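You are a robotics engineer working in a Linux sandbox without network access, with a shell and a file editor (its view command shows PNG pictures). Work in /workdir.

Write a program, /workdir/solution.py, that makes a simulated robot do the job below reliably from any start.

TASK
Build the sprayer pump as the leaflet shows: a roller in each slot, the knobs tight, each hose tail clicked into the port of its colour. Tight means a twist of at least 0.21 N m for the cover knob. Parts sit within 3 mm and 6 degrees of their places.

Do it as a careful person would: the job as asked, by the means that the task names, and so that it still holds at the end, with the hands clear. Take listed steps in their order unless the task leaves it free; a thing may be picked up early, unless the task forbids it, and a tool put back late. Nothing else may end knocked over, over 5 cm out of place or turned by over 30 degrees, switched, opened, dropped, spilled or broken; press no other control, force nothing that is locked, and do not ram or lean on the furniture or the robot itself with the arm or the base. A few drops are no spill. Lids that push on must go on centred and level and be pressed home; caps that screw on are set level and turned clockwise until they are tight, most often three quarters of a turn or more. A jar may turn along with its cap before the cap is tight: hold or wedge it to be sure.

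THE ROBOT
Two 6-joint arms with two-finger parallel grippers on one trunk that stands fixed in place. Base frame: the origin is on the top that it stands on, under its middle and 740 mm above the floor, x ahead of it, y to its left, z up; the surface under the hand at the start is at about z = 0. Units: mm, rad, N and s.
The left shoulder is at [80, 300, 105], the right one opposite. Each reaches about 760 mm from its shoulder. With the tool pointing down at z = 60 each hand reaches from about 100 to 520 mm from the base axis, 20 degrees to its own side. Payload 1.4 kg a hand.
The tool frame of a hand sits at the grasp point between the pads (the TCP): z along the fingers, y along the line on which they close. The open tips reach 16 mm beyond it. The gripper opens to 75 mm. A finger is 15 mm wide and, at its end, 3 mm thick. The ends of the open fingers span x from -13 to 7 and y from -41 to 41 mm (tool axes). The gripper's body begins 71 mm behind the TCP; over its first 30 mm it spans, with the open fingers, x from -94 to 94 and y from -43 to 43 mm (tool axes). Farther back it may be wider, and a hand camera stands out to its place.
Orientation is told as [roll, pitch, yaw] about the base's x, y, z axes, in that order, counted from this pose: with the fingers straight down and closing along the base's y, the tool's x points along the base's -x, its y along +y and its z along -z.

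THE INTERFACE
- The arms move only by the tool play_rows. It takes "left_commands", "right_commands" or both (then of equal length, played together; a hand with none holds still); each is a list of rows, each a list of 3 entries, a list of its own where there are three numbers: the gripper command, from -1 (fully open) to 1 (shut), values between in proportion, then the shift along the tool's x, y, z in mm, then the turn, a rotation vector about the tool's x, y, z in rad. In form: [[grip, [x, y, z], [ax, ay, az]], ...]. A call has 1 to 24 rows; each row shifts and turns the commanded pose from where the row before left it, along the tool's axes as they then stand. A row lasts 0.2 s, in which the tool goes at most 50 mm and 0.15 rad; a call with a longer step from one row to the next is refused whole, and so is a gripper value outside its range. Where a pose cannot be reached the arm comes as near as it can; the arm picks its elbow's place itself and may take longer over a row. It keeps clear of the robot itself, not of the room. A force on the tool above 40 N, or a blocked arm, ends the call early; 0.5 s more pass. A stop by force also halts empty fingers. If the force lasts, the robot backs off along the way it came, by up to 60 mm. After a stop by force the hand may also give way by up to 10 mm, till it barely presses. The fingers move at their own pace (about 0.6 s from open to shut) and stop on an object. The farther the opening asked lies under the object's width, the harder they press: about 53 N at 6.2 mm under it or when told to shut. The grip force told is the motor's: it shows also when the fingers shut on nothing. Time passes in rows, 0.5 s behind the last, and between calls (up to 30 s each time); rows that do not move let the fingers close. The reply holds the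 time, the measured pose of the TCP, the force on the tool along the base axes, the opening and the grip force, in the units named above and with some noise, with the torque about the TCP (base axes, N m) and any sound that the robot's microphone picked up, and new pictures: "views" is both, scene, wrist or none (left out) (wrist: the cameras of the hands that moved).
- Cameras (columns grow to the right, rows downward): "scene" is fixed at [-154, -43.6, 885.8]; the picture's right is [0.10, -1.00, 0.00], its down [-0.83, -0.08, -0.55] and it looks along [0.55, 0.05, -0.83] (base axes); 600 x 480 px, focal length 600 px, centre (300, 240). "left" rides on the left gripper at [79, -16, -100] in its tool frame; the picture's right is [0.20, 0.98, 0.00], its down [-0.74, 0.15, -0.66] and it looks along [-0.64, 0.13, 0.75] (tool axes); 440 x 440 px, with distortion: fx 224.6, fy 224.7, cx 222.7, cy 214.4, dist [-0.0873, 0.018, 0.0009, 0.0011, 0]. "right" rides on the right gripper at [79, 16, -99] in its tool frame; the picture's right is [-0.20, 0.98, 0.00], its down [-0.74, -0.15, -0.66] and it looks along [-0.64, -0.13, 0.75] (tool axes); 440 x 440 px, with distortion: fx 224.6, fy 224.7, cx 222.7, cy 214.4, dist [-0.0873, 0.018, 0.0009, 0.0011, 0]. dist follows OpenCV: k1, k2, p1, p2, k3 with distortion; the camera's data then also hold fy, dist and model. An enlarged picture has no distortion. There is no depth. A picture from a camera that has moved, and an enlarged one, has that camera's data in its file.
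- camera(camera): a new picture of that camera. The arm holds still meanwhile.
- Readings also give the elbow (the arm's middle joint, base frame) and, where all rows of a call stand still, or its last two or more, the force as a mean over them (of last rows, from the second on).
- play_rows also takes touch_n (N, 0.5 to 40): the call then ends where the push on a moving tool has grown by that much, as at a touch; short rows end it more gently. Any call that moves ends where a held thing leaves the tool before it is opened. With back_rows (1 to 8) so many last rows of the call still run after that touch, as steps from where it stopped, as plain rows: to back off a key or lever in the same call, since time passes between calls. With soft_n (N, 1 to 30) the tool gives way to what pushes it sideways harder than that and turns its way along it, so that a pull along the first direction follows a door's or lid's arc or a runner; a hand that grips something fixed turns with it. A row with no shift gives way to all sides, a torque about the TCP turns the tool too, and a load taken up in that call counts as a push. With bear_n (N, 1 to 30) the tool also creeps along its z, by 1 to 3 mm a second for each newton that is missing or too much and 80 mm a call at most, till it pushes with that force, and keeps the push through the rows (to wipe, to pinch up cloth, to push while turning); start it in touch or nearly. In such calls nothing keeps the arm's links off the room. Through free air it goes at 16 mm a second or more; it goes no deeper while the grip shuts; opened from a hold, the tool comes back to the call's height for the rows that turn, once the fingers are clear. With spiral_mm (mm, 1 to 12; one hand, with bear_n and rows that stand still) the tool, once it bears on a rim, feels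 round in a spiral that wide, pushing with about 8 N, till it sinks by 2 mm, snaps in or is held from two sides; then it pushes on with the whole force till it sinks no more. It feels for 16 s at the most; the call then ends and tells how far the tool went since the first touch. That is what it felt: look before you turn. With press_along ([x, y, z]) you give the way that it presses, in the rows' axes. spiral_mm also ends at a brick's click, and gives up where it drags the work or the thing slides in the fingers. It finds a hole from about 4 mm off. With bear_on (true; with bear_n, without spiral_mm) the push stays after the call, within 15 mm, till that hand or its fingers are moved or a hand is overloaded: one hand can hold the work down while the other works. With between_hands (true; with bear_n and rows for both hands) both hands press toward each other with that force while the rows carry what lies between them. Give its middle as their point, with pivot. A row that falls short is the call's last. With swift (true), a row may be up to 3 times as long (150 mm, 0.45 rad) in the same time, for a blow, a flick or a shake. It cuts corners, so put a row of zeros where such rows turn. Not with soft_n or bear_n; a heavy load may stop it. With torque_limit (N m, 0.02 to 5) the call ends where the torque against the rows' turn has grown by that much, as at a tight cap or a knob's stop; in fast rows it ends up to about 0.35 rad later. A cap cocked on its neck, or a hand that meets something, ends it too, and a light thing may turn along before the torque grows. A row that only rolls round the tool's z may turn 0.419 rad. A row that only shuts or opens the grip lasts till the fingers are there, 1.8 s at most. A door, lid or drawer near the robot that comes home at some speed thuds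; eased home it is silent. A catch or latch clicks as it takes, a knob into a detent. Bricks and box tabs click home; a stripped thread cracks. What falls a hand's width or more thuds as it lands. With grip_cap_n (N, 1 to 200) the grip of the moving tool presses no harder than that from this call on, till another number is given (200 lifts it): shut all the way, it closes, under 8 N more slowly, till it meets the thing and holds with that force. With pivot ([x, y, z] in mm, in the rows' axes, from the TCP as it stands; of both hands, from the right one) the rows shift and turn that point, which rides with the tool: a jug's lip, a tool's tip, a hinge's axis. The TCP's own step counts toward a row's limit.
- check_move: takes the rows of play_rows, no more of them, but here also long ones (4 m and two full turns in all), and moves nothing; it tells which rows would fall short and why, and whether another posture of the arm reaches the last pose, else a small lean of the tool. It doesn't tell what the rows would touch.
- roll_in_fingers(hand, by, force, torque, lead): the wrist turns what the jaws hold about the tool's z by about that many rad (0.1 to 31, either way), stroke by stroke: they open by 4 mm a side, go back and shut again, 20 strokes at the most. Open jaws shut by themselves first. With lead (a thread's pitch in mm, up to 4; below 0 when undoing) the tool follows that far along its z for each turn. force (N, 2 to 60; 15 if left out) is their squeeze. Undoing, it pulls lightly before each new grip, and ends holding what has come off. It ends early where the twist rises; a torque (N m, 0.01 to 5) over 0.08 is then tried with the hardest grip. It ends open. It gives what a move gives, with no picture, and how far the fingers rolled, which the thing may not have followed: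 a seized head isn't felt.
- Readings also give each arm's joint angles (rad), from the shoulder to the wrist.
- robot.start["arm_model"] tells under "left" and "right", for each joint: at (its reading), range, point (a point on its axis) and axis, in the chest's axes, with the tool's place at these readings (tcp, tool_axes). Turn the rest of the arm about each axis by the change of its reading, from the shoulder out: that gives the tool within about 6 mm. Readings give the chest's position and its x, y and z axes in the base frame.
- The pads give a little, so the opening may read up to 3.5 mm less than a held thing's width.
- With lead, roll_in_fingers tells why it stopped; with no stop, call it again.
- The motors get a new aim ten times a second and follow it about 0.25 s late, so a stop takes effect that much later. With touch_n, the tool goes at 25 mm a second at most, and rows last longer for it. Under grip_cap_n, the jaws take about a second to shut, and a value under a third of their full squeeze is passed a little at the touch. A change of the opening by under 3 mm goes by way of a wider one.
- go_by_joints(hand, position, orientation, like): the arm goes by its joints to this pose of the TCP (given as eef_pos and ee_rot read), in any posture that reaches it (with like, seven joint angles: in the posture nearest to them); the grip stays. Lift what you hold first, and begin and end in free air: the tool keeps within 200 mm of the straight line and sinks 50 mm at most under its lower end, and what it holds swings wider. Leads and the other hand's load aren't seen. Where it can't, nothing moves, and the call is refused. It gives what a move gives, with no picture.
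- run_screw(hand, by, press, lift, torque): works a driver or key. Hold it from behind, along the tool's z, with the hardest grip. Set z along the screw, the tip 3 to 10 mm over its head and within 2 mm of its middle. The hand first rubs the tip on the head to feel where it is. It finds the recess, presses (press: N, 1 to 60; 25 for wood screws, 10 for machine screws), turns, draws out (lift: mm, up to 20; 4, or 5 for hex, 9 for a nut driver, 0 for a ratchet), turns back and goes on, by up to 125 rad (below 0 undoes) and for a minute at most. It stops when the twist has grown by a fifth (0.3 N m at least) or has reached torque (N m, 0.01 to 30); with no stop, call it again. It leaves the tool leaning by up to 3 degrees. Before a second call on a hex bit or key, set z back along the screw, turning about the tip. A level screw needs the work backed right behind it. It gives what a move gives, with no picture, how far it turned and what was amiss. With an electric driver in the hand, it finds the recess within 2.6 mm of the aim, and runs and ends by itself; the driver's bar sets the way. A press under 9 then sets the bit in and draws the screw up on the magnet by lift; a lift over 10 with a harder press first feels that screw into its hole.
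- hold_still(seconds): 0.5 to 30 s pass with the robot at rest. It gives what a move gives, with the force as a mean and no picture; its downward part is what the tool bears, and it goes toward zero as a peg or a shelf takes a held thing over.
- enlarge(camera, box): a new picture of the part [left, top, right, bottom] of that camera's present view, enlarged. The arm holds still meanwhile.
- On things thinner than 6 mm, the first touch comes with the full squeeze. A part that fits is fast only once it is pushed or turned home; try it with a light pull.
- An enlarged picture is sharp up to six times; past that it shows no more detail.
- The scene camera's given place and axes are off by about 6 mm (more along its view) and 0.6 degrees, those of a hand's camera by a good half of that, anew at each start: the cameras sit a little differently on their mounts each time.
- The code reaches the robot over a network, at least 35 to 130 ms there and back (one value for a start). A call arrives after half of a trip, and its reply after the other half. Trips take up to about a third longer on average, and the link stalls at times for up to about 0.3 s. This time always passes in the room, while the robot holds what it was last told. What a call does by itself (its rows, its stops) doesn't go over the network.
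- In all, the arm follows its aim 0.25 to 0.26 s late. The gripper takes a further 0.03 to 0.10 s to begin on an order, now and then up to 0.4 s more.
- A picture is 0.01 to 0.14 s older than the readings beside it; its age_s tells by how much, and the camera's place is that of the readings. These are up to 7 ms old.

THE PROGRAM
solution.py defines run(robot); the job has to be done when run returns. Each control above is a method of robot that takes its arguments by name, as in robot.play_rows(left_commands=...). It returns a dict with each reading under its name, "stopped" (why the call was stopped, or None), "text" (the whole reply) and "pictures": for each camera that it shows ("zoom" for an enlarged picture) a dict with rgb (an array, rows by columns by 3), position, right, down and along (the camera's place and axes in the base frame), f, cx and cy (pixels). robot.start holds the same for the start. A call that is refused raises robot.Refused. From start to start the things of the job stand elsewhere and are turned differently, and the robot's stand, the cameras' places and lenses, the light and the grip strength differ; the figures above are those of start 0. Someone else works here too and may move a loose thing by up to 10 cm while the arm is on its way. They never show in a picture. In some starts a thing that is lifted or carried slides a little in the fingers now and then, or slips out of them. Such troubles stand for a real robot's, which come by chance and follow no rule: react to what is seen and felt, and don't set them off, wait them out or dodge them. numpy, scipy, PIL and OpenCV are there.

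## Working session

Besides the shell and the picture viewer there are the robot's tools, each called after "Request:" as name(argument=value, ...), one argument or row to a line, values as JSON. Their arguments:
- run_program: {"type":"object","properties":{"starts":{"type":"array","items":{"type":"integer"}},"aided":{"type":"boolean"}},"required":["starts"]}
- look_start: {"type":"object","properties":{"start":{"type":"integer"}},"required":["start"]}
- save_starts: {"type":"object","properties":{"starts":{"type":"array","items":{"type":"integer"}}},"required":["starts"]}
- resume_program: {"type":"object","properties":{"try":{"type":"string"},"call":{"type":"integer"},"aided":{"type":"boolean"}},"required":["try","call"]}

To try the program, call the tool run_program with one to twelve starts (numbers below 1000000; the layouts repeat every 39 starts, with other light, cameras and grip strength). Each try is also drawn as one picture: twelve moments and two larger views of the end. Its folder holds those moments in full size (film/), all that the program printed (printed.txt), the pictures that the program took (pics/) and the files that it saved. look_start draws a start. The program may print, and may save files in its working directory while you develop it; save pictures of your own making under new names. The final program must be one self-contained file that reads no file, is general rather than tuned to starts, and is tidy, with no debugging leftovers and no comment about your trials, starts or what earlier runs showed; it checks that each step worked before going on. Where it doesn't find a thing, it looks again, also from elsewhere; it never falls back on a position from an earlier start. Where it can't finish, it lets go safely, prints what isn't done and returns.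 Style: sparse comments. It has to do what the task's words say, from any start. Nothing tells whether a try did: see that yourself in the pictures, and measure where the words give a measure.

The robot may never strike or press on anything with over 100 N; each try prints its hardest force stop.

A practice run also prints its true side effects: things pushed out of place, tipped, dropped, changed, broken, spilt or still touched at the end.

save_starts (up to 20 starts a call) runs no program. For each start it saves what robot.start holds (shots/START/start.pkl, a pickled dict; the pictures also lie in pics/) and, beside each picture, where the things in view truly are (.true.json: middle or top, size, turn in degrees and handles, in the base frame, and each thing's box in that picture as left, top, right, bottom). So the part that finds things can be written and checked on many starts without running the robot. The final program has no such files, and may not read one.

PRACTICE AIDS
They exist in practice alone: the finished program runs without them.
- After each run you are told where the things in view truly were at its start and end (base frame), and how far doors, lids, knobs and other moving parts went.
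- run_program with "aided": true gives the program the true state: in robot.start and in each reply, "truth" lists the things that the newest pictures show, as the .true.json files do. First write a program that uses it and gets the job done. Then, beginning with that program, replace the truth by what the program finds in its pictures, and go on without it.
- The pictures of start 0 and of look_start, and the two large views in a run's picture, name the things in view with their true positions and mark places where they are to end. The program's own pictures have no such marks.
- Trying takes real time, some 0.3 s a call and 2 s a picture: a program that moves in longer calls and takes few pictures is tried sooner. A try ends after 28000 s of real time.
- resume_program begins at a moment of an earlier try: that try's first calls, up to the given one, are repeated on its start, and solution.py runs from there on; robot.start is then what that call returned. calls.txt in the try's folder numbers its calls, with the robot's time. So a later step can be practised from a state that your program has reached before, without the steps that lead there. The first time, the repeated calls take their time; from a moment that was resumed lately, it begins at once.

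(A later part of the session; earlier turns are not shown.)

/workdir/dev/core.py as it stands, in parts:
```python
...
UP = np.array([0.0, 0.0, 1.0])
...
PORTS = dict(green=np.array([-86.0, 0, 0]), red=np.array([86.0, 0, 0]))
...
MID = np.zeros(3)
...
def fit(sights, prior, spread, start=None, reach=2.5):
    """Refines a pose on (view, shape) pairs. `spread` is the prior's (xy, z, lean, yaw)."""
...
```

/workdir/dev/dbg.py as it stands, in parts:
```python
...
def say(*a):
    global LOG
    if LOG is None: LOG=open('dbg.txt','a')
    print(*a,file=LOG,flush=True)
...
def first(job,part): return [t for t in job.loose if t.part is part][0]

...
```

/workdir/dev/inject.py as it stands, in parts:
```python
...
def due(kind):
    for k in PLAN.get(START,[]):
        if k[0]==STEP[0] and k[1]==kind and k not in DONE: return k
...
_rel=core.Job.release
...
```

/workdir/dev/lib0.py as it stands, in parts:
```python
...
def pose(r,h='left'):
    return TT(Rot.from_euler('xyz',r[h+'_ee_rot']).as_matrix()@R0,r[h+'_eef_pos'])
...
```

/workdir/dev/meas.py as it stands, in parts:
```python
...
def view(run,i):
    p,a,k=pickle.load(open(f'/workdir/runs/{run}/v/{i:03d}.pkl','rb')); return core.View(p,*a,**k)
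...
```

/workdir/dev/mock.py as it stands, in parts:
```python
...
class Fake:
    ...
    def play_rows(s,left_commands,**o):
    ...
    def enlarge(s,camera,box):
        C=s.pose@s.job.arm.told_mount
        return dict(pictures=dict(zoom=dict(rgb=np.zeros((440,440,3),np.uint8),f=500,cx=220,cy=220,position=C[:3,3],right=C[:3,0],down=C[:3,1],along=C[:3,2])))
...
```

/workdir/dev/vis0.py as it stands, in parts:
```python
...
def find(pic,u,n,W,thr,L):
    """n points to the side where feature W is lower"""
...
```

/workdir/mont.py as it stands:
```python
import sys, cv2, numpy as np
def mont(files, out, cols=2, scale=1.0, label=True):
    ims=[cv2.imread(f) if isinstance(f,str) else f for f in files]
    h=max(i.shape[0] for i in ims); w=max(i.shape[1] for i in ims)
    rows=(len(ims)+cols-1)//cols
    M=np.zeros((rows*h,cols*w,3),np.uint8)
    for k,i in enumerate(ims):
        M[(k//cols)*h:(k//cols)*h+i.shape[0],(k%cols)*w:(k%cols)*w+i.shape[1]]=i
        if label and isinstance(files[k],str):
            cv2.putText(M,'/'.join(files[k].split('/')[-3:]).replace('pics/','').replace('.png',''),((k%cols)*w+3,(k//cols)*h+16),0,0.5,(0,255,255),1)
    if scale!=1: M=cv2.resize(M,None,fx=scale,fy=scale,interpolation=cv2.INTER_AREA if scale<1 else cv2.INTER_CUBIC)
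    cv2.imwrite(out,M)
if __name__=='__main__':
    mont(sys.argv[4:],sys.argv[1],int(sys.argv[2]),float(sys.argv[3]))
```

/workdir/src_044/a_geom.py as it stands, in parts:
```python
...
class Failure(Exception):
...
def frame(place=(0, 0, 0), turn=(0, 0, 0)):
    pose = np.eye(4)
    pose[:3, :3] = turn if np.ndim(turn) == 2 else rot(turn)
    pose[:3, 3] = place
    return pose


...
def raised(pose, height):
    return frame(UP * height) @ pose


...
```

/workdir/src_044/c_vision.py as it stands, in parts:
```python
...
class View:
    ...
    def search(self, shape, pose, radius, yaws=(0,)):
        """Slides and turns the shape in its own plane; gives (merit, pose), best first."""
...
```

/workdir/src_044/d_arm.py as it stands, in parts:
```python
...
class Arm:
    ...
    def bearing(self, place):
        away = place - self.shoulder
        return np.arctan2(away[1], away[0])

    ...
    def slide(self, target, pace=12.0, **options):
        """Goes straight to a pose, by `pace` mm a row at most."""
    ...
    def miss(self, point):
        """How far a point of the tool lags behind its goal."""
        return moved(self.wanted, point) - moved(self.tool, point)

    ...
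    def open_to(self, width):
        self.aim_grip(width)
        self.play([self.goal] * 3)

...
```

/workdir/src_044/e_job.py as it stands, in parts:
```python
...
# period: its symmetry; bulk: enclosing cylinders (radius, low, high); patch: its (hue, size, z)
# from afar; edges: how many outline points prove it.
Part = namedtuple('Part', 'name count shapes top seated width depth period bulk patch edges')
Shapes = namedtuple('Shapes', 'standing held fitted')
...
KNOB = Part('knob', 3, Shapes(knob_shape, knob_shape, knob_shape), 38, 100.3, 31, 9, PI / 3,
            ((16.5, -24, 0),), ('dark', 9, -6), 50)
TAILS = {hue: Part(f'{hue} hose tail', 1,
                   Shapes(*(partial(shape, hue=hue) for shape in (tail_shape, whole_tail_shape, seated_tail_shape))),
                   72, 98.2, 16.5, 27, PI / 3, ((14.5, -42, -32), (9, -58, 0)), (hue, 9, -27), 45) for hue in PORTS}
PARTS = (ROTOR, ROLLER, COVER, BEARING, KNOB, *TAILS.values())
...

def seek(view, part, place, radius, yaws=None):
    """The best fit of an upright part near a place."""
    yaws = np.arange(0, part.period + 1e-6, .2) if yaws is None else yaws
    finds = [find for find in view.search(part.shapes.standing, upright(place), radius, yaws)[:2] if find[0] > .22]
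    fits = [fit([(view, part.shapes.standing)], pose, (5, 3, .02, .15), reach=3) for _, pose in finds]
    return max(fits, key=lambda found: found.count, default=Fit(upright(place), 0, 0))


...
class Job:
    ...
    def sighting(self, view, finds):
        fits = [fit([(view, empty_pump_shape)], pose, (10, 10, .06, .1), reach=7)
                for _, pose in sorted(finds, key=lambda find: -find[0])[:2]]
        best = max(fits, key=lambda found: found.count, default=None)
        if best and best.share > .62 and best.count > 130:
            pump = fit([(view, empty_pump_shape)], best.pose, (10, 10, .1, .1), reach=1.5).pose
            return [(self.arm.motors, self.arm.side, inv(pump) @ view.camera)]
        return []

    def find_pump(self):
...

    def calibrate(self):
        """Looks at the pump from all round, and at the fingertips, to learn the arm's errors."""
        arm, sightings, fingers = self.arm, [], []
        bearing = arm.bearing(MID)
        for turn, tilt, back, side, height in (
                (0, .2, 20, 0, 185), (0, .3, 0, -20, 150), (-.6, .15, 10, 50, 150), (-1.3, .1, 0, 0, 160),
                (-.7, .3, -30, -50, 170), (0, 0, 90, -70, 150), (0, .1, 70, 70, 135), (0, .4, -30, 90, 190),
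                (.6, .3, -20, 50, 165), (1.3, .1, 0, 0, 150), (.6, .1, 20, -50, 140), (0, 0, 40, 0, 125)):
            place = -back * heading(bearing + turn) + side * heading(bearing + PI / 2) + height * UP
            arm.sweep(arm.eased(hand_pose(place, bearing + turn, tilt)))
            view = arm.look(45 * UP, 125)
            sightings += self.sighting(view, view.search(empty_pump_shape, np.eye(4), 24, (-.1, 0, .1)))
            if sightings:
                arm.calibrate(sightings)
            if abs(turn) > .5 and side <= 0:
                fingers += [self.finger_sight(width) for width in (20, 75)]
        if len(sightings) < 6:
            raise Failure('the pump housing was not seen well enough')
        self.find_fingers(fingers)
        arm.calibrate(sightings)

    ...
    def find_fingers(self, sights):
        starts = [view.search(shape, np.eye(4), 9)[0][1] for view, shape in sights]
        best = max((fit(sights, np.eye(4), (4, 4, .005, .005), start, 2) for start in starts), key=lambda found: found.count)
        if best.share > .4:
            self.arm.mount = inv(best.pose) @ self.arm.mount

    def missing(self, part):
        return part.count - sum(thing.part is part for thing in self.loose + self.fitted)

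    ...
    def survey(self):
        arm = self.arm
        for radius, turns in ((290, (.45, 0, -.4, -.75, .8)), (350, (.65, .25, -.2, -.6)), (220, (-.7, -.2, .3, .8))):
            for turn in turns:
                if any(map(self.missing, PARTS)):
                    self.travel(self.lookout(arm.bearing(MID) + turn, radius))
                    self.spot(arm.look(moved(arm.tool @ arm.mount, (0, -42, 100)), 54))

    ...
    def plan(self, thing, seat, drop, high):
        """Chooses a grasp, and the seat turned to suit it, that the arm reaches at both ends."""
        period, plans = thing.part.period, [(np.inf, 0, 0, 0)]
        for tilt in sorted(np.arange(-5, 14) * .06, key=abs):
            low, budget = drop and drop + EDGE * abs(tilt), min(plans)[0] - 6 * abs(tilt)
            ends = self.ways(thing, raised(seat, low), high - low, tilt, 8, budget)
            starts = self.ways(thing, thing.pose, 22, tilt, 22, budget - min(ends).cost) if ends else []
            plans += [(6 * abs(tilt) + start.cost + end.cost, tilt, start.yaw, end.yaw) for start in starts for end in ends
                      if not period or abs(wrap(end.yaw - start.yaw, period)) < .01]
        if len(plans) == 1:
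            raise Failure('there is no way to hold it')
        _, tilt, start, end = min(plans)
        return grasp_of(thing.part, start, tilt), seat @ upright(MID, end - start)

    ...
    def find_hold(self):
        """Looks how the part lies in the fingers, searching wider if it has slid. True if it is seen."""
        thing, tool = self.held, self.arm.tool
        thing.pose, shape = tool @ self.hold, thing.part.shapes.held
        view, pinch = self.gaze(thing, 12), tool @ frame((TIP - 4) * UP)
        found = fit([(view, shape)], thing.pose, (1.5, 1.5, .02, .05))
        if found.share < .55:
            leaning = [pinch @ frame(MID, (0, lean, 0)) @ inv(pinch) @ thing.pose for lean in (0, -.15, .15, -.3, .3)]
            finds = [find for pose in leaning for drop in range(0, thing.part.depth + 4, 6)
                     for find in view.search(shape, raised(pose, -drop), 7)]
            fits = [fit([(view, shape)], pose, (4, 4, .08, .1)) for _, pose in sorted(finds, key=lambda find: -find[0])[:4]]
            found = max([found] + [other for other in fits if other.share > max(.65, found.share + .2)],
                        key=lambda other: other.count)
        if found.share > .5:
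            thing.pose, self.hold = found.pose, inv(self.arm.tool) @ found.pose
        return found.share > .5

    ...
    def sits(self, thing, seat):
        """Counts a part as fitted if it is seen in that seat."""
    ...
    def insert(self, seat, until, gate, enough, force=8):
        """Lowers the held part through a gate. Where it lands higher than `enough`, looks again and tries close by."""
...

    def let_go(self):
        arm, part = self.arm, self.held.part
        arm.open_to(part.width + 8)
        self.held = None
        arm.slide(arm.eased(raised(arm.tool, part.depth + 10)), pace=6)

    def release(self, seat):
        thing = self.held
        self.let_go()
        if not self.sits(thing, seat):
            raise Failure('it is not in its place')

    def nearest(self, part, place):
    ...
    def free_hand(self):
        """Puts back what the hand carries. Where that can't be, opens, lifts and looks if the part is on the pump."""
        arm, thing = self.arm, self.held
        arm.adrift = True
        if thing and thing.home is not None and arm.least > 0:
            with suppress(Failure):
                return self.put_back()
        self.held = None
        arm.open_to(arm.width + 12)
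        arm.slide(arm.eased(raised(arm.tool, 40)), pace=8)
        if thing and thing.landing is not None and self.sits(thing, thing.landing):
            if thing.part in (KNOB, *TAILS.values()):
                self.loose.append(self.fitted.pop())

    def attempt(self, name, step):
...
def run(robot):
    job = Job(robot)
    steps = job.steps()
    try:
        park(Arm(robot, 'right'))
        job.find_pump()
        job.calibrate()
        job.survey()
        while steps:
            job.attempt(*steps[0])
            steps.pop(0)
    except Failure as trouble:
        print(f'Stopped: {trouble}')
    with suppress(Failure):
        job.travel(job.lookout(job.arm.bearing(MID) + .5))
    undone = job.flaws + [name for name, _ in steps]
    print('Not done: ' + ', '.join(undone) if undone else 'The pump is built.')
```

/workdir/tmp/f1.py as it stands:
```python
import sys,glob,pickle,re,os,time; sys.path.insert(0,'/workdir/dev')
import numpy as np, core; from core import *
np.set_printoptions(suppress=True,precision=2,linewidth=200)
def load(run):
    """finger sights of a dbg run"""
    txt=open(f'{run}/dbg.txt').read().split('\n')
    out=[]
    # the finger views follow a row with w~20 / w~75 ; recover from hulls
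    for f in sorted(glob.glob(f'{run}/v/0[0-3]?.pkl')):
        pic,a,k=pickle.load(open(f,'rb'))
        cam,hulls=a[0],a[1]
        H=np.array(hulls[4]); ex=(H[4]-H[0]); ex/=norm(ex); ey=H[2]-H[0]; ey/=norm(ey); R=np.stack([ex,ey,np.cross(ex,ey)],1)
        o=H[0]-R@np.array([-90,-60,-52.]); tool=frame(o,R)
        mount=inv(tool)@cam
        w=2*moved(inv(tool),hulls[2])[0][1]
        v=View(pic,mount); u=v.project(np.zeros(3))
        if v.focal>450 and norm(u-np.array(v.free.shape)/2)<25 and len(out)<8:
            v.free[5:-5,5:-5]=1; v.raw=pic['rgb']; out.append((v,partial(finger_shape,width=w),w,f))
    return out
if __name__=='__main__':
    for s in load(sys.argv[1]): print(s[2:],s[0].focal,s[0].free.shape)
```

View /workdir/tmp/a.png

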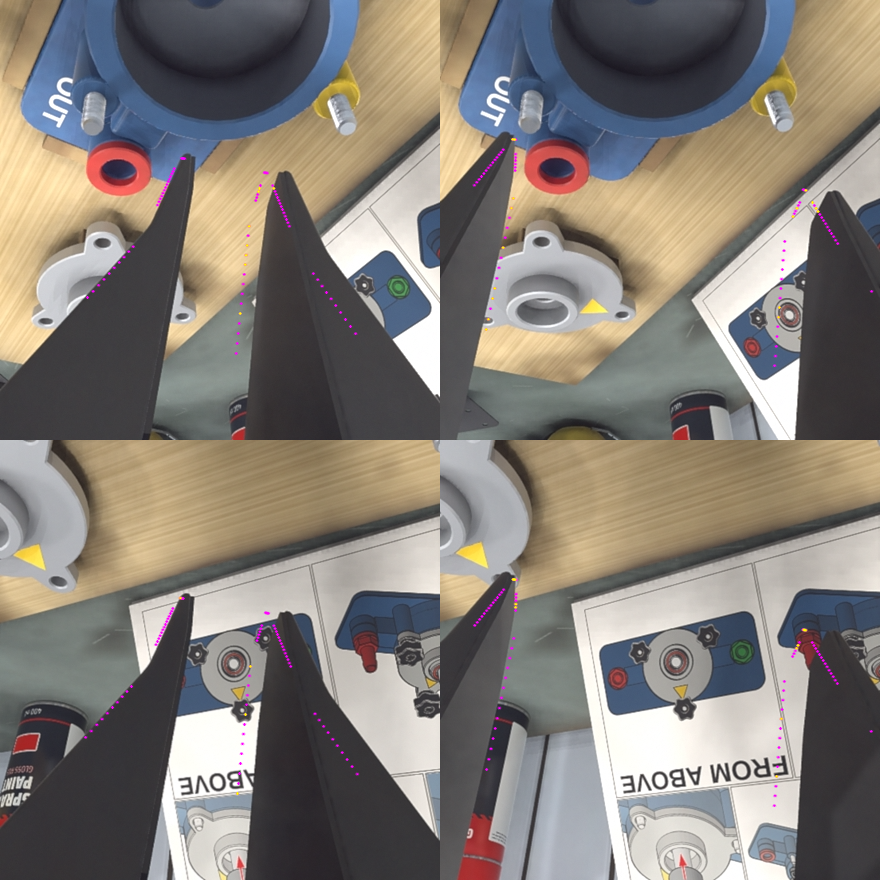

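```bash
cd /workdir && cat > tmp/f3.py <<'EOF'
import sys; sys.path.insert(0,'/workdir/tmp')
from f1 import *
def new(sights,err=np.eye(4)):
    finds=[view.search(shape,frame(z*UP),18)[0] for view,shape in sights for z in range(-15,16,5)]
    fits=[fit(sights,np.eye(4),(6,6,.005,.005),pose,2) for _,pose in sorted(finds,key=lambda f:-f[0])[:8]]
    return max(fits,key=lambda f:f.count),sum(f.share>.6 for f in fits)
rng=np.random.default_rng(0)
for run in sorted(glob.glob('runs/0[24][4689]_start*')):
    if not os.path.exists(run+'/v/007.pkl'): continue
    S=load(run); sights=[s[:2] for s in S]
    if len(S)<4: continue
    t=time.process_time(); f,n=new(sights); t=time.process_time()-t
    m=sights[0][0].camera; res=[]
    for k in range(3):
        e=rng.normal(0,6,3)
        for v,_ in sights: v.camera=frame(e)@inv(f.pose)@m
        g,n2=new(sights); res.append('%s %.2f/%d err %.1f'%(e.round(0),g.share,n2,norm(g.pose[:3,3]-e)))
    print(run[5:],len(S),f.pose[:3,3],'%.2f %d ok%d t%.1f'%(f.share,f.count,n,t),*res,flush=True)
EOF
timeout 560 python3 tmp/f3.py
```

```text
024_start0 8 [ 0.02 -0.42  0.17] 0.86 527 ok7 t1.8 [ 1. -1.  4.] 0.85/8 err 0.0 [ 1. -3.  2.] 0.85/8 err 0.0 [ 8.  6. -4.] 0.85/7 err 0.0
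024_start1 8 [0.3  2.21 2.08] 0.85 523 ok7 t1.6 [-8. -4.  0.] 0.86/7 err 0.0 [-14.  -1.  -7.] 0.86/8 err 0.0 [-4. -3. -2.] 0.86/8 err 0.0
024_start2 8 [-1.83 -0.17  1.31] 0.89 546 ok7 t1.5 [ 2.  6. -1.] 0.89/8 err 0.0 [ 8. -4.  2.] 0.89/7 err 0.0 [ 5.  1. -4.] 0.89/8 err 0.0
024_start3 8 [-2.24 -0.95  2.44] 0.87 542 ok7 t1.7 [-6. -3.  1.] 0.88/7 err 0.0 [-6. -1. -1.] 0.88/8 err 0.0 [3. 1. 2.] 0.88/6 err 0.0
026_start1 8 [0.32 2.19 2.12] 0.87 532 ok8 t1.8 [-4. -1.  5.] 0.87/8 err 0.0 [ 9. -8.  9.] 0.87/8 err 0.0 [8. 5. 2.] 0.87/8 err 0.0
026_start12 8 [ 4.76 -0.4  -4.09] 0.86 523 ok6 t1.7 [-2.  9. 12.] 0.87/7 err 0.0 [11.  8.  2.] 0.86/7 err 0.0 [-7. -0.  4.] 0.87/8 err 0.0
026_start13 8 [-3.9   2.51 -1.13] 0.83 508 ok8 t1.6 [-8.  2.  3.] 0.83/7 err 0.0 [ 4. -7. -4.] 0.83/7 err 0.0 [-3. -7. 10.] 0.83/7 err 0.0
026_start14 8 [8.   2.29 0.82] 0.85 516 ok8 t1.9 [-3.  2. -2.] 0.85/6 err 0.0 [10.  8.  4.] 0.85/7 err 0.0 [-13.   0.   4.] 0.85/7 err 0.0
026_start15 8 [ 2.08 -1.86  1.85] 0.88 539 ok7 t1.9 [ 6. -4. 11.] 0.88/8 err 0.0 [-8. -4.  6.] 0.88/8 err 0.0 [ 0. 12.  1.] 0.88/7 err 0.0
026_start16 8 [ 5.01 -2.26 -2.5 ] 0.88 535 ok8 t1.7 [-4. -2. -7.] 0.88/8 err 0.0 [-8.  4.  3.] 0.88/7 err 0.0 [ 8. -5. 10.] 0.88/8 err 0.0
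026_start17 8 [-0.7   3.25  3.37] 0.86 533 ok7 t1.8 [-2.  9. -3.] 0.86/6 err 0.0 [-4.  1.  6.] 0.86/6 err 0.0 [ 1. -4. -8.] 0.86/8 err 0.0
026_start18 8 [ 1.14 -1.98  2.44] 0.86 531 ok7 t2.2 [-8.  3.  6.] 0.85/8 err 0.0 [-1. -6.  5.] 0.86/8 err 0.1 [-8. -4.  4.] 0.85/7 err 0.0
026_start19 8 [ 4.47  2.19 -1.61] 0.86 524 ok8 t1.8 [-14.   2.  -3.] 0.86/7 err 0.0 [ 1. -0.  1.] 0.86/5 err 0.0 [ 4. -5.  9.] 0.86/8 err 0.0
026_start2 8 [-1.91 -0.17  1.42] 0.87 537 ok7 t1.8 [4. 5. 7.] 0.87/7 err 0.0 [5. 5. 0.] 0.88/7 err 0.0 [-9. -1. -5.] 0.87/8 err 0.0
026_start3 8 [-2.28 -0.95  2.55] 0.88 548 ok7 t1.7 [-9.  2. -3.] 0.88/7 err 0.0 [-6. -6.  2.] 0.88/7 err 0.0 [ 2.  8. -0.] 0.88/8 err 0.0
026_start5 8 [0.12 1.43 0.89] 0.85 516 ok8 t1.7 [6. 8. 7.] 0.85/7 err 0.0 [-14.   7.   2.] 0.85/7 err 0.0 [3. 2. 2.] 0.85/7 err 0.0
028_start0 8 [-0.04 -0.41  0.24] 0.82 507 ok6 t1.7 [  2.  -2. -11.] 0.81/8 err 0.0 [-1. -5.  6.] 0.81/7 err 0.0 [-2.  1. -5.] 0.81/8 err 0.0
028_start1 8 [0.34 2.18 2.05] 0.86 527 ok8 t1.6 [-3. -0. -9.] 0.86/8 err 0.0 [ 2. -1. -7.] 0.86/8 err 0.0 [-14.   3.  -2.] 0.86/8 err 0.0
028_start10 8 [ 0.94 -2.86  1.36] 0.79 492 ok5 t1.8 [-3. -1. 11.] 0.79/5 err 0.0 [-0.  1. -9.] 0.79/7 err 0.0 [10.  6.  6.] 0.79/4 err 0.0
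028_start11 8 [-1.57 -0.42  4.24] 0.85 532 ok7 t1.6 [0. 5. 2.] 0.85/6 err 0.0 [ 4. -1. -9.] 0.85/7 err 0.0 [  6. -12.  -1.] 0.85/7 err 0.0
028_start13 8 [-3.81  2.48 -1.24] 0.83 508 ok8 t1.7 [-1. -6.  4.] 0.83/7 err 0.0 [-1. -3.  3.] 0.83/7 err 0.0 [-3.  8.  2.] 0.83/7 err 0.0
028_start15 8 [ 2.09 -1.85  1.94] 0.88 539 ok7 t1.5 [ -3. -12.  -8.] 0.88/8 err 0.0 [ 7. -0. -2.] 0.88/8 err 0.0 [10. -8. -4.] 0.88/7 err 0.0
028_start3 8 [-2.37 -0.91  2.81] 0.85 529 ok7 t1.5 [-3.  4. -4.] 0.85/6 err 0.0 [ -4. -10.   4.] 0.85/7 err 0.0 [ 5. -3.  1.] 0.85/7 err 0.0
028_start4 8 [ 0.84 -0.61 -1.  ] 0.85 522 ok6 t1.7 [-8. -3.  8.] 0.86/7 err 0.0 [ 1. 14. -5.] 0.85/8 err 0.0 [ 3. -1.  3.] 0.86/8 err 0.0
028_start6 8 [-4.64  1.29  5.12] 0.84 529 ok8 t1.6 [-0. -3. -5.] 0.84/8 err 0.0 [ 18.  -0. -12.] 0.84/8 err 0.0 [-4.  4. -3.] 0.84/6 err 0.0
028_start7 8 [1.18 2.42 0.94] 0.88 537 ok7 t1.5 [ 8.  6. -1.] 0.88/7 err 0.0 [-3. -6. -4.] 0.88/7 err 0.0 [-9.  7. 10.] 0.88/8 err 0.0
028_start8 8 [ 4.68 -0.16  3.85] 0.85 519 ok8 t1.6 [ -8.  -7. -11.] 0.86/6 err 0.0 [ -6. -19.  -7.] 0.86/7 err 0.1 [ 8. -2.  5.] 0.86/7 err 0.0
028_start9 8 [ 8.27 -1.32 -4.22] 0.86 520 ok7 t1.6 [-3. 11.  1.] 0.86/6 err 0.0 [-2. 15. -2.] 0.86/8 err 0.0 [-7.  1. -0.] 0.87/8 err 0.0
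029_start0 8 [ 0.09 -0.45  0.05] 0.84 516 ok7 t1.4 [ 6. -6.  5.] 0.84/8 err 0.0 [ 5. -4.  1.] 0.84/8 err 0.0 [-5. 14. -4.] 0.84/8 err 0.0
029_start10 8 [ 0.8  -2.82  1.59] 0.72 449 ok5 t2.1 [-3. -6. -2.] 0.72/5 err 0.0 [-0.  5. -4.] 0.72/6 err 0.0 [-1. -8. -5.] 0.72/7 err 0.0
029_start11 8 [-1.73 -0.4   4.3 ] 0.86 531 ok7 t2.0 [17.  6. -5.] 0.86/7 err 0.0 [-8. -6. -0.] 0.86/7 err 0.0 [ 0. -4. -8.] 0.86/8 err 0.0
029_start12 8 [ 4.61 -0.33 -3.76] 0.81 491 ok6 t1.7 [ 9.  3. -2.] 0.81/7 err 0.0 [ -1.  -3. -18.] 0.80/4 err 0.0 [ 1. -6. -6.] 0.81/7 err 0.0
029_start13 8 [-3.74  2.46 -1.43] 0.83 508 ok8 t2.0 [-4.  4. -7.] 0.83/8 err 0.0 [-9.  4.  5.] 0.83/7 err 0.0 [-6.  3. -2.] 0.83/8 err 0.0
029_start2 8 [-1.89 -0.12  1.4 ] 0.83 513 ok7 t1.8 [ 2. -8.  5.] 0.84/8 err 0.0 [7. 4. 3.] 0.82/7 err 0.0 [-23.   2.  -0.] 0.84/4 err 0.0
029_start3 8 [-2.19 -0.96  2.47] 0.86 536 ok8 t2.0 [-1. -4.  0.] 0.86/7 err 0.0 [ 2. -2. -3.] 0.86/6 err 0.0 [ 7. -7.  6.] 0.86/8 err 0.0
029_start4 8 [ 0.88 -0.6  -1.08] 0.86 526 ok7 t2.2 [ 1. -5. -2.] 0.86/7 err 0.0 [-6.  4.  2.] 0.86/7 err 0.0 [-3. -7.  2.] 0.86/6 err 0.0
029_start5 8 [0.39 1.35 0.42] 0.86 524 ok7 t1.7 [ 6. -1.  3.] 0.86/7 err 0.0 [-2.  0. -2.] 0.86/7 err 0.0 [ 2. -9.  4.] 0.86/8 err 0.0
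029_start6 8 [-4.72  1.31  5.25] 0.84 526 ok8 t2.2 [-1.  2. -2.] 0.84/8 err 0.0 [ 2. -6.  7.] 0.83/6 err 0.0 [-10.  -6.   1.] 0.84/6 err 0.0
029_start7 8 [1.14 2.43 0.99] 0.87 535 ok6 t2.2 [ 9.  2. -1.] 0.87/7 err 0.0 [-9. -1. -0.] 0.87/7 err 0.0 [10.  4. -9.] 0.87/8 err 0.0
029_start8 8 [ 4.87 -0.2   3.52] 0.88 537 ok8 t1.7 [12. -2. -5.] 0.88/7 err 0.0 [ 9. -0. -2.] 0.88/5 err 0.0 [1. 5. 6.] 0.88/7 err 0.0
044_start39 8 [ 3.19 -2.75  0.27] 0.85 524 ok8 t2.1 [-8. 12.  6.] 0.86/8 err 0.0 [-2. -5. -6.] 0.86/6 err 0.0 [ 1. -4. -5.] 0.86/8 err 0.0
044_start40 8 [1.11 0.9  2.77] 0.85 521 ok7 t1.8 [ 5.  2. -2.] 0.85/7 err 0.0 [ 4.  8. -7.] 0.85/7 err 0.0 [-4.  6.  4.] 0.85/8 err 0.0
044_start41 8 [-3.04 -2.48  0.28] 0.90 565 ok8 t1.8 [ 1.  7. -7.] 0.90/8 err 0.0 [-9. -5.  1.] 0.90/6 err 0.0 [-5. -3. -6.] 0.90/7 err 0.0
044_start42 8 [-0.95 -0.09  1.72] 0.88 543 ok8 t2.3 [-4. -6.  2.] 0.88/8 err 0.0 [ 5. -3. -1.] 0.88/8 err 0.0 [-3.  3.  1.] 0.88/8 err 0.0
044_start43 8 [ 3.36  0.91 -0.63] 0.88 532 ok6 t1.7 [10. -7.  2.] 0.87/7 err 0.0 [ 3. -2.  4.] 0.87/8 err 0.0 [-9. 13. -8.] 0.87/8 err 0.0
044_start44 8 [4.03 6.6  1.02] 0.86 537 ok8 t1.9 [ 6. -7.  7.] 0.85/8 err 0.0 [-2.  1.  0.] 0.85/8 err 0.0 [  7.  -2. -18.] 0.85/4 err 0.0
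044_start45 8 [ 3.11 -0.32  2.09] 0.87 535 ok7 t1.7 [-5.  1. -3.] 0.88/8 err 0.0 [ 5.  6. -1.] 0.87/5 err 0.0 [-9.  8.  6.] 0.88/7 err 0.0
044_start46 8 [-1.66  1.88  1.88] 0.88 539 ok5 t2.2 [-2. 13. -2.] 0.88/7 err 0.0 [-7. -1.  6.] 0.88/7 err 0.0 [-6. 12. -5.] 0.88/6 err 0.0
044_start47 8 [-1.98  2.    4.21] 0.88 546 ok7 t1.8 [ 6.  3. -1.] 0.87/7 err 0.0 [ 6. -9.  8.] 0.87/7 err 0.0 [-0. -3.  4.] 0.88/8 err 0.0
044_start48 8 [ 1.13  1.96 -2.57] 0.86 523 ok6 t1.8 [ 6.  5. 12.] 0.86/7 err 0.0 [ 6.  8. -3.] 0.86/7 err 0.0 [ 1.  3. -0.] 0.86/7 err 0.0
044_start49 8 [-0.02  0.57  6.14] 0.87 543 ok7 t1.9 [2. 3. 5.] 0.87/8 err 0.0 [-1. -2. -5.] 0.87/8 err 0.0 [-5.  7. -1.] 0.87/7 err 0.0
044_start50 8 [-0.6   1.09  3.02] 0.89 550 ok7 t1.6 [  5.  -8. -12.] 0.89/7 err 0.0 [-6.  7.  6.] 0.89/6 err 0.0 [ 2. -5. -1.] 0.89/6 err 0.0
046_start24 8 [ 9.56  1.12 -8.17] 0.84 512 ok8 t1.8 [ -2.  -2. -15.] 0.84/7 err 0.0 [-5. -1.  9.] 0.85/7 err 0.0 [ 1.  8. -2.] 0.85/6 err 0.0
```

```bash
cd /workdir && cat > solution.py <<'EOF'
import sys; sys.path.insert(0,'/workdir/dev')
import numpy as np, cv2
from scipy.spatial.transform import Rotation as R
np.set_printoptions(suppress=True,precision=1,linewidth=200)
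def things(r): return r.get('truth',[]) if isinstance(r.get('truth'),list) else r.get('truth',{}).get('things',[])
def run(robot):
    def show(tag,r):
        z=robot.enlarge(camera='left',box=[120,130,320,330])
        print(tag,r['left_eef_pos'],r['left_ee_rot'],'F',r['left_force'],'w',r['left_grip_width'],r['stopped'],r['text'].partition('heard:')[2].partition('\n')[0])
        for t in things(z):
            if 'red' in t['name']: print('    ',{k:v for k,v in t.items() if k!='box'})
    r=robot.start; show('start',r); print(r['text'])
    g=1-24.5/37.5
    r=robot.play_rows(left_commands=[[g,[0,0,0],[0,0,0]]]*3); show('opened',r)
    M=R.from_euler('xyz',r['left_ee_rot']).as_matrix()@np.diag([-1.,1,-1])
    for k in range(7):
        r=robot.play_rows(left_commands=[[g,(M.T@[0,0,5.3]).tolist(),[0,0,0]]]); show('up%d'%k,r)
EOF
```

```text
(no output)
```

Request:
resume_program(
  try="045_start30",
  call=992,
  aided=true,
)

```text
start 30: the program ran to its end; ended at 1327 s after 17 calls; force stops 0; side effects: rp tail red is still touched; picture: runs/047_start30/film.png
truly, at the start (base frame, mm): rotor middle [537.0, 134.0, 60.0], turned -135.0 degrees; roller middle [527.0, 258.0, 30.0], turned -135.0 degrees; roller middle [491.0, 223.0, 30.0], turned -135.0 degrees; roller middle [456.0, 187.0, 30.0], turned -135.0 degrees; roller middle [490.0, 295.0, 30.0], turned -135.0 degrees; roller middle [455.0, 260.0, 30.0], turned -135.0 degrees; roller middle [419.0, 224.0, 30.0], turned -135.0 degrees; pump cover middle [261.0, -140.0, 39.0], turned -135.0 degrees; bearing middle [329.0, 166.0, 24.0], turned -135.0 degrees; cover knob middle [202.0, -4.0, 26.0], turned -135.0 degrees; cover knob middle [158.0, -47.0, 26.0], turned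 -135.0 degrees; cover knob middle [114.0, -91.0, 26.0], turned -135.0 degrees; green hose tail middle [279.0, 117.0, 43.0], turned -135.0 degrees; lid middle [315.0, -428.0, 173.0], turned -135.0 degrees; spray can middle [315.0, -428.0, 89.0], turned -135.0 degrees; pump body middle [370.0, 40.0, 49.0], turned -135.0 degrees
truly, at the end (base frame, mm): rotor middle [361.0, 49.0, 70.0], turned -134.0 degrees; roller middle [387.0, 43.0, 50.0], turned -145.0 degrees; roller middle [344.0, 32.0, 50.0], turned 152.0 degrees; roller middle [384.0, 72.0, 74.0], turned -85.0 degrees; roller middle [350.0, 81.0, 74.0], turned -81.0 degrees; roller middle [337.0, 55.0, 50.0], turned 83.0 degrees; pump cover middle [370.0, 40.0, 91.0], turned -135.0 degrees; bearing middle [361.0, 49.0, 100.0], turned -141.0 degrees; cover knob middle [443.0, -88.0, 22.0], turned 78.0 degrees; red hose tail middle [305.0, -19.0, 103.0], turned -137.0 degrees; pump body middle [370.0, 40.0, 49.0], turned -135.0 degrees; lid middle [315.0, -428.0, 173.0], turned -135.0 degrees; sprayer pump board middle [357.0, 53.0, 15.0], turned -135.0 degrees; spray can middle [315.0, -428.0, 89.0], turned -135.0 degrees; pump leaflet middle [528.0, -150.0, 133.0], turned -136.0 degrees; ear defenders middle [159.0, -499.0, 41.0], turned -155.0 degrees
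eft_force: [2.9, -3.2, 19.6]
left_torque: [0.58, 0.29, -0.05]
left_grip_width: 14.6
left_grip_force: 51.3
left_joint angles: [0.93, 0.541, 0.0, 1.262, 1.176, 1.546, 0.014]
left_elbow: [152.8, 177.2, 329.0]
right_eef_pos: [247.8, -368.5, 260.3]
right_ee_rot: [0.0, -0.515, -0.349]
right_force: [1.3, -0.3, 0.4]
right_torque: [0.0, 0.0, 0.04]
right_grip_width: 75.0
right_grip_force: 0.0
right_joint angles: [-0.349, -0.417, 0.0, 1.616, 1.426, 1.573, 0.0]
right_elbow: [-21.8, -271.1, 345.6]
left joints allow a turn about the tool's z of: [2.094, -2.094]
chest position: [0.0, 0.1, 104.9]
chest axes: [[1.0, 0.0, 0.0002], [0.0, 1.0, 0.0], [-0.0002, 0.0, 1.0]]
opened [296.7, -26.0, 81.1] [-0.028, -0.143, -0.915] F [-5.1, 5.6, 1.2] w 25.4 None 
     {'name': 'red hose tail', 'centre': [304.0, -15.0, 69.0], 'size': [24.0, 28.0, 58.0], 'yaw': -135.0, 'tilt': 0, 'foot_top_z': [40.0, 98.0]}
up0 [296.9, -26.2, 82.2] [-0.028, -0.138, -0.913] F [-8.3, 10.0, -9.5] w 25.7 None 
     {'name': 'red hose tail', 'centre': [304.0, -15.0, 69.0], 'size': [24.0, 28.0, 58.0], 'yaw': -135.0, 'tilt': 0, 'foot_top_z': [40.0, 98.0]}
up1 [297.7, -27.5, 89.4] [-0.03, -0.143, -0.911] F [-3.6, 4.5, -3.4] w 25.2 None  pop
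     {'name': 'red hose tail', 'centre': [304.0, -17.0, 76.0], 'size': [24.0, 28.0, 58.0], 'yaw': -137.0, 'tilt': 5, 'foot_top_z': [45.0, 106.0]}
up2 [297.4, -28.1, 93.6] [-0.031, -0.145, -0.911] F [-3.1, 4.1, -1.9] w 25.2 None 
     {'name': 'red hose tail', 'centre': [305.0, -17.0, 80.0], 'size': [24.0, 28.0, 58.0], 'yaw': -137.0, 'tilt': 5, 'foot_top_z': [49.0, 110.0]}
up3 [299.1, -29.8, 100.4] [-0.031, -0.155, -0.911] F [-5.8, 7.1, -3.7] w 25.1 None 
     {'name': 'red hose tail', 'centre': [306.0, -20.0, 87.0], 'size': [24.0, 28.0, 58.0], 'yaw': -137.0, 'tilt': 7, 'foot_top_z': [56.0, 118.0]}
up4 [298.2, -29.3, 105.2] [-0.031, -0.153, -0.911] F [-4.8, 5.3, -3.4] w 25.1 None 
     {'name': 'red hose tail', 'centre': [305.0, -19.0, 92.0], 'size': [24.0, 28.0, 58.0], 'yaw': -137.0, 'tilt': 7, 'foot_top_z': [61.0, 122.0]}
up5 [299.3, -29.7, 111.5] [-0.031, -0.157, -0.911] F [-6.2, 7.4, -3.4] w 25.1 None 
     {'name': 'red hose tail', 'centre': [306.0, -19.0, 98.0], 'size': [24.0, 28.0, 58.0], 'yaw': -137.0, 'tilt': 7, 'foot_top_z': [67.0, 129.0]}
up6 [299.0, -28.7, 116.5] [-0.031, -0.155, -0.911] F [-5.8, 6.6, -4.2] w 25.1 None 
     {'name': 'red hose tail', 'centre': [305.0, -19.0, 103.0], 'size': [24.0, 28.0, 58.0], 'yaw': -137.0, 'tilt': 7, 'foot_top_z': [72.0, 134.0]}
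```

```bash
cd /workdir && head -12 runs/047_start30/printed.txt; ls runs/047_start30/pics | grep png | tail -12; python3 mont.py tmp/m.png 3 1 $(ls runs/047_start30/pics/*zoom*.png | tail -9 | head -6)
```

```text
start [297.2, -26.9, 88.9] [-0.028, -0.162, -0.916] F [2.9, -3.2, 19.6] w 14.6 None 
     {'name': 'red hose tail', 'centre': [303.0, -15.0, 69.0], 'size': [24.0, 28.0, 58.0], 'yaw': -135.0, 'tilt': 1, 'foot_top_z': [40.0, 98.0]}
clock: 1319.3
left_eef_pos: [297.2, -26.9, 88.9]
left_ee_rot: [-0.028, -0.162, -0.916]
left_force: [2.9, -3.2, 19.6]
left_torque: [0.58, 0.29, -0.05]
left_grip_width: 14.6
left_grip_force: 51.3
left_joint angles: [0.93, 0.541, 0.0, 1.262, 1.176, 1.546, 0.014]
left_elbow: [152.8, 177.2, 329.0]
right_eef_pos: [247.8, -368.5, 260.3]
1055_zoom.png
1057_zoom.png
1059_zoom.png
1061_zoom.png
1063_zoom.png
1065_zoom.png
1067_zoom.png
1069_zoom.png
1071_zoom.png
```

View /workdir/tmp/m.png

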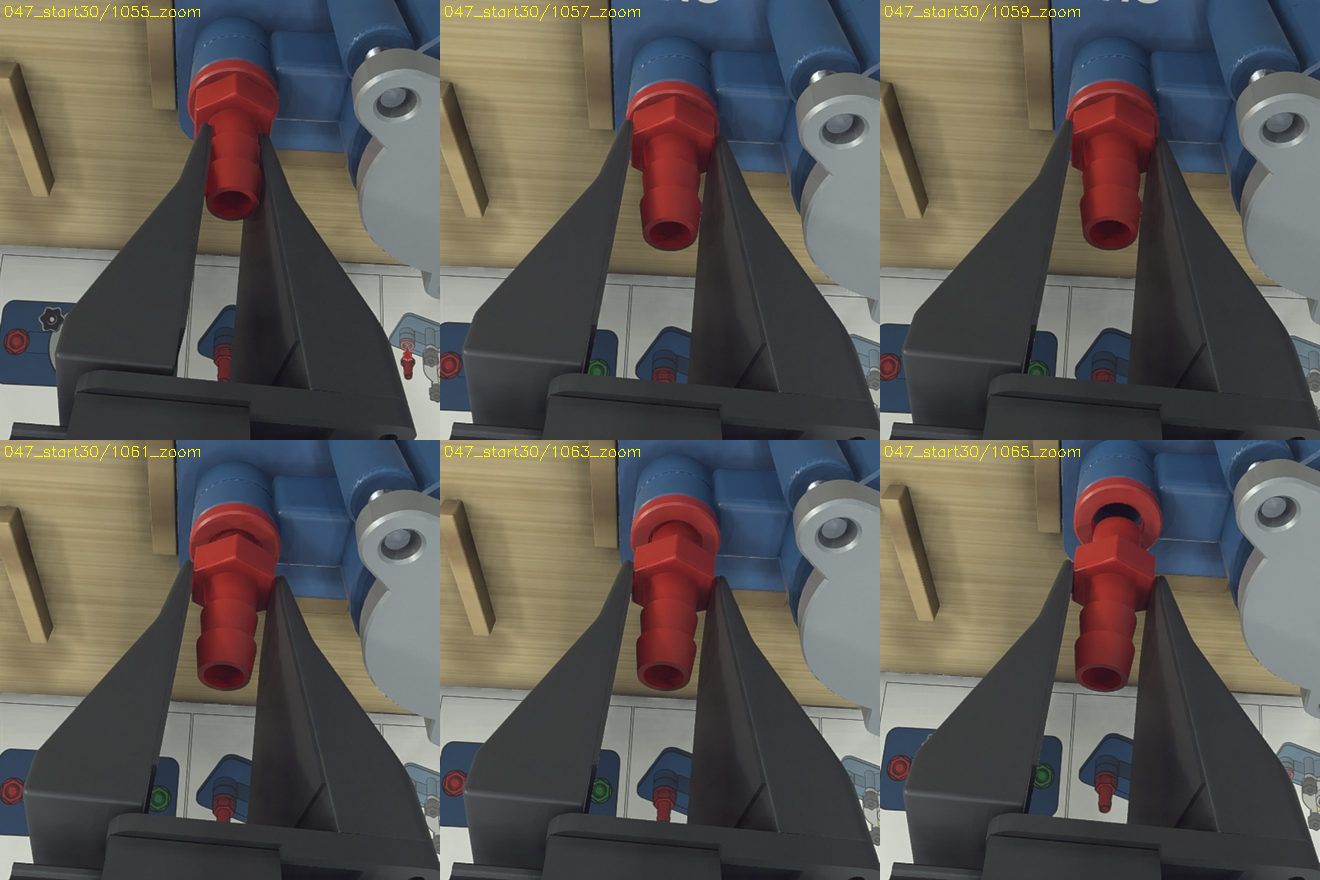

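```bash
cd /workdir && cat > tmp/e1.py <<'EOF'
import sys; sys.path.insert(0,'/workdir/tmp'); from ed import *
sub(J,"""# from afar; edges: how many outline points prove it.
Part = namedtuple('Part', 'name count shapes top seated width depth period bulk patch edges')""",
"""# from afar; edges: how many outline points prove it; slack: how far the fingers open to leave it.
Part = namedtuple('Part', 'name count shapes top seated width depth period bulk patch edges slack', defaults=[8])""")
sub(J,"(hue, 9, -27), 45) for hue in PORTS}","(hue, 9, -27), 45, 17) for hue in PORTS}")
sub(J,"high - low, tilt, 8, budget)","high - low, tilt, thing.part.slack, budget)")
sub(J,"""        starts = [view.search(shape, np.eye(4), 9)[0][1] for view, shape in sights]
        best = max((fit(sights, np.eye(4), (4, 4, .005, .005), start, 2) for start in starts), key=lambda found: found.count)
        if best.share > .4:
            self.arm.mount = inv(best.pose) @ self.arm.mount
""","""        finds = [view.search(shape, frame(z * UP), 18)[0] for view, shape in sights for z in range(-15, 16, 5)]
        best = max((fit(sights, np.eye(4), (6, 6, .005, .005), pose, 2) for pose in likeliest(finds, 8)),
                   key=lambda found: found.count)
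        if best.share < .55:
            raise Failure('the fingertips were not seen')
        self.arm.mount = inv(best.pose) @ self.arm.mount
""")
sub(J,"""        fits = [fit([(view, empty_pump_shape)], pose, (10, 10, .06, .1), reach=7)
                for _, pose in sorted(finds, key=lambda find: -find[0])[:2]]
""","""        fits = [fit([(view, empty_pump_shape)], pose, (10, 10, .06, .1), reach=7) for pose in likeliest(finds, 2)]
""")
sub(J,"for _, pose in sorted(finds, key=lambda find: -find[0])[:4]]","for pose in likeliest(finds, 4)]")
sub(J,"def seek(view, part","""def likeliest(finds, count):
    return [pose for _, pose in sorted(finds, key=lambda find: -find[0])[:count]]


def seek(view, part""")
sub(J,"""    def calibrate(self):
""","""    def calibrate(self, skew):
""")
sub(J,"""        bearing = arm.bearing(MID)
        for turn, tilt""","""        bearing = arm.bearing(MID) + skew
        for turn, tilt""")
sub(J,"""    def missing(self, part):""","""    def prepare(self):
        for skew in (0, .15, -.15):
            try:
                self.find_pump()
                self.calibrate(skew)
                return self.survey()
            except Failure as trouble:
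                print(f'looking round: {trouble}')
        raise Failure('gave up looking round')

    def missing(self, part):""")
sub(J,"""        job.find_pump()
        job.calibrate()
        job.survey()
""","""        job.prepare()
""")
sub(J,"""    def let_go(self):
        arm, part = self.arm, self.held.part
        arm.open_to(part.width + 8)
""","""    def let_go(self):
        \"\"\"Takes the push off, lest the hand sink as it opens, and lifts clear.\"\"\"
        arm, part = self.arm, self.held.part
        push = -arm.miss(self.foot)[2]
        if push > 2:
            arm.slide(raised(arm.wanted, push - 1), pace=4)
        arm.open_to(part.width + part.slack)
""")
sub(J,"""        if not self.sits(thing, seat):
            raise Failure('it is not in its place')
""","""        if 'pop' in self.arm.sound or not self.sits(thing, seat):
            self.mislay(thing)
            raise Failure('it is not in its place')

    def mislay(self, thing):
        \"\"\"A hose tail that is not fast may still stand in its port, so it is sought there first.\"\"\"
        if thing.part in TAILS.values():
            thing.pose = raised(thing.landing, 4)
            self.loose.append(thing)
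""")
sub(J,"""        if thing and thing.landing is not None and self.sits(thing, thing.landing):
            if thing.part in (KNOB, *TAILS.values()):
                self.loose.append(self.fitted.pop())
""","""        if thing and thing.landing is not None:
            if thing.part in TAILS.values():
                self.mislay(thing)
            elif self.sits(thing, thing.landing) and thing.part is KNOB:
                self.loose.append(self.fitted.pop())
""")
EOF
python3 tmp/e1.py && ./build.sh && sed -n 275,312p src/e_job.py && cat dev/inject.py && cat dev/mock.py | head -80
```

```text
            raise Failure('it is no longer where it was')
        thing.pose = thing.home = pose

    def pick(self, thing, grasp):
        arm, part = self.arm, thing.part
        arm.aim_grip(part.width + 22)
        self.travel(arm.eased(raised(thing.pose @ grasp, part.depth + 40)))
        self.locate(thing, 14)
        arm.slide(arm.eased(raised(thing.pose @ grasp, part.depth + 8)))
        arm.settle(TIP * UP, 1.2)
        self.locate(thing, 4)
        for _ in range(2):
            arm.slide(thing.pose @ grasp)
            arm.settle(TIP * UP, 1.2)
            self.locate(thing, 4)
            if norm((inv(grasp) @ inv(thing.pose) @ arm.tool)[:3, 3]) < 2:
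                break
        self.loose.remove(thing)
        arm.clasp(part.width)
        self.held, self.hold, self.grasp = thing, inv(arm.tool) @ thing.pose, grasp
        arm.slide(raised(arm.tool, 22), pace=8)
        self.check_hold(strictly=True)

    def straddle(self, pose, part):
        """Brings the open fingers down round a part on the pump."""
        arm = self.arm
        arm.aim_grip(part.width + 16)
        self.travel(arm.eased(raised(pose, part.depth + 15)))
        arm.settle(TIP * UP, 2)
        arm.slide(pose)

    def find_hold(self):
        """Looks how the part lies in the fingers, searching wider if it has slid. True if it is seen."""
        thing, tool = self.held, self.arm.tool
        thing.pose, shape = tool @ self.hold, thing.part.shapes.held
        view, pinch = self.gaze(thing, 12), tool @ frame((TIP - 4) * UP)
        found = fit([(view, shape)], thing.pose, (1.5, 1.5, .02, .05))
        if found.share < .55:
"""dev only: faults of my own making, to exercise the recovery paths"""
import os, dbg, core
from dbg import *
START=int(os.getcwd().split('start')[-1]) if 'start' in os.getcwd() else -1
PLAN={}
STEP=[None]; DONE=set()
_at=core.Job.attempt
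def at(s,name,step): STEP[0]=name; return _at(s,name,step)
core.Job.attempt=at
def due(kind):
    for k in PLAN.get(START,[]):
        if k[0]==STEP[0] and k[1]==kind and k not in DONE: return k
_lower=core.Job.lower
def lower(s,seat,until,gate=-9,force=8):
    k=due('drop') or due('fail')
    if k and until<k[2]:
        DONE.add(k); h=_lower(s,seat,k[2],gate,force); say('INJECT',k,h)
        if k[1]=='drop': s.arm.open_to(s.held.part.width+6)
        raise Failure('injected '+k[1])
    return _lower(s,seat,until,gate,force)
core.Job.lower=lower
_rel=core.Job.release
def rel(s,seat):
    k=due('stray')
    if k:
        DONE.add(k); out=(seat[:3,3]-AXLE)*(1,1,0); out/=norm(out); say('INJECT',k)
        s.arm.slide(frame(out*k[2])@s.arm.true_chain(s.arm.goal)[0],pace=3); s.arm.settle(s.foot,1)
    return _rel(s,seat)
core.Job.release=rel
_rg=core.Job.regrip; N=[0]
def rg(s,*a):
    k=due('regrip'); r=_rg(s,*a)
    if k:
        N[0]+=1
        if N[0]>=k[2]: DONE.add(k); N[0]=0; say('INJECT',k); raise Failure('injected')
    return r
core.Job.regrip=rg
import sys,os,pickle; sys.path.insert(0,'/workdir/dev'); os.makedirs('/tmp/mock',exist_ok=True); os.chdir('/tmp/mock'); open('dbg.txt','w')
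import dbg; dbg.SAVE=False
from dbg import *
class Fake:
    class Refused(Exception): pass
    start={}
    def __init__(s): s.t=0; s.w=75; s.k=0; s.tz=.1
    def reply(s,stop=None,text=''):
        a=s.job.arm; q=a.solve(s.pose,s.q,a.chain); s.q=q; ang=np.zeros(len(a.used)); ang[a.used]=q
        return dict(clock=s.t,left_eef_pos=s.pose[:3,3],left_ee_rot=Rotation.from_matrix(s.pose[:3,:3]@DOWNWARD).as_euler('xyz'),left_force=[0,0,2],left_torque=[0,0,s.tz],left_grip_width=s.w,left_grip_force=0,stopped=stop,text=text,**{'left_joint angles':ang})
    def play_rows(s,left_commands,**o):
        assert 0<len(left_commands)<=24
        for g,d,r in left_commands:
            assert norm(d)<=50 and (norm(r)<=.15 or o.get('swift')),(d,r); s.pose=s.pose@frame(d,r); s.t+=.2
        s.t+=.7; s.w=(1-g)*37.5 if g<1 else s.want-1.5
        if 'torque_limit' in o:
            s.k+=1; s.tz=.1
            if s.k%5==0: s.tz=.6; return s.reply('torque')
        return s.reply(text='heard: snap\n')
    def go_by_joints(s,hand,position,orientation,like): return s.reply()
    def enlarge(s,camera,box):
        C=s.pose@s.job.arm.told_mount
        return dict(pictures=dict(zoom=dict(rgb=np.zeros((440,440,3),np.uint8),f=500,cx=220,cy=220,position=C[:3,3],right=C[:3,0],down=C[:3,1],along=C[:3,2])))
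    def camera(s,camera): return dict(pictures=dict(scene=dict(rgb=np.zeros((9,9,3),np.uint8))))
def make(path='/workdir/runs/024_start1/ck_survey.pkl'):
    f=Fake(); job=restore(f,path); f.job=job; f.pose=job.arm.told(); f.q=job.arm.motors
    fresh=core.Job.__new__(core.Job)
    job.arm.least,job.arm.sound=-np.inf,''
    job.arm.adrift=True; job.flaws=[]
    for t in job.loose: t.home,t.landing,t.offset=t.pose,None,0
    _c=core.Arm.clasp
    def clasp(s,w,*a,**k): f.want=w; return _c(s,w,*a,**k)
    core.Arm.clasp=clasp
    core.fit=lambda sights,prior,*a,**k: Fit(prior,.9,200)
    core.View.search=lambda s,shape,pose,*a:[(.9,frame((3.5,0,0))@pose if shape is seated_roller_shape else pose)]
    core.seek=lambda view,part,place,radius,yaws=None: Fit(upright(place,0 if yaws is None else yaws[0]),.9,200)
    return job
if __name__=='__main__':
    job=make()
    for name,step in job.steps():
        job.attempt(name,step)
    job.travel(job.lookout(job.arm.bearing(MID)+.5))
```

```bash
cd /workdir && cat runs/044_*/dbg.txt runs/029_*/dbg.txt | grep -o "heard:.*" | sed 's/{.*//' | sort | uniq -c; python3 - <<'EOF'
import sys; sys.path.insert(0,'/workdir/tmp'); from ed import *
sub('/workdir/dev/inject.py',"    return _rel(s,seat)","""    k=due('unlatch')
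    if k:
        DONE.add(k); say('INJECT',k); s.arm.slide(raised(s.arm.tool,k[2]),pace=3)
    return _rel(s,seat)""")
EOF
timeout 300 python3 dev/mock.py; tail -3 /tmp/mock/dbg.txt; grep -c FAIL /tmp/mock/dbg.txt; grep PLAN /tmp/mock/dbg.txt | tail -3;  grep "PLAN.*tail" runs/044_start39/dbg.txt
```

```text
     48 heard: snap 
  SEAT red hose tail [0. 0. 0.]
  RET fit_tail None
 784  909.5 n16 tip  -120.8 -163.5 184.3 lag   0.7   0.7  -0.1 |   0.1  -0.1  -0.2 F   0.0  -0.0   2.0 Tz 0.60 s0 -1.0 w 33.5 0  heard: snap  
0
PLAN knob (273.90 -78.06 38.00 yaw 59.4 lean 0.00 0.00) -> (47.63 -27.50 100.30 yaw -172.5 lean 0.00 0.00) tilt 0.06 angle 3.14 cpu 0.5
PLAN green hose tail (8.47 -109.19 72.00 yaw 59.9 lean 0.00 0.00) -> (-86.00 0.00 98.20 yaw 60.0 lean 0.00 0.00) tilt 0.18 swing 0.12 -0.06 room 9.6 cpu 2.6
PLAN red hose tail (68.90 -108.68 72.00 yaw 0.2 lean 0.00 0.00) -> (86.00 0.00 98.20 yaw 0.0 lean 0.00 0.00) tilt 0.12 swing -0.06 -0.04 room 9.3 cpu 1.6
PLAN green hose tail (9.29 -109.05 72.00 yaw 0.2 lean 0.00 0.00) -> (-86.00 0.00 98.20 yaw 0.0 lean 0.00 0.00) tilt 0.12 swing 0.05 -0.16 room 9.3 cpu 1.3
PLAN red hose tail (70.15 -108.10 72.00 yaw 0.7 lean 0.00 0.00) -> (86.00 0.00 98.20 yaw 0.0 lean 0.00 0.00) tilt 0.12 swing 0.00 -0.00 room 9.3 cpu 1.1
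```

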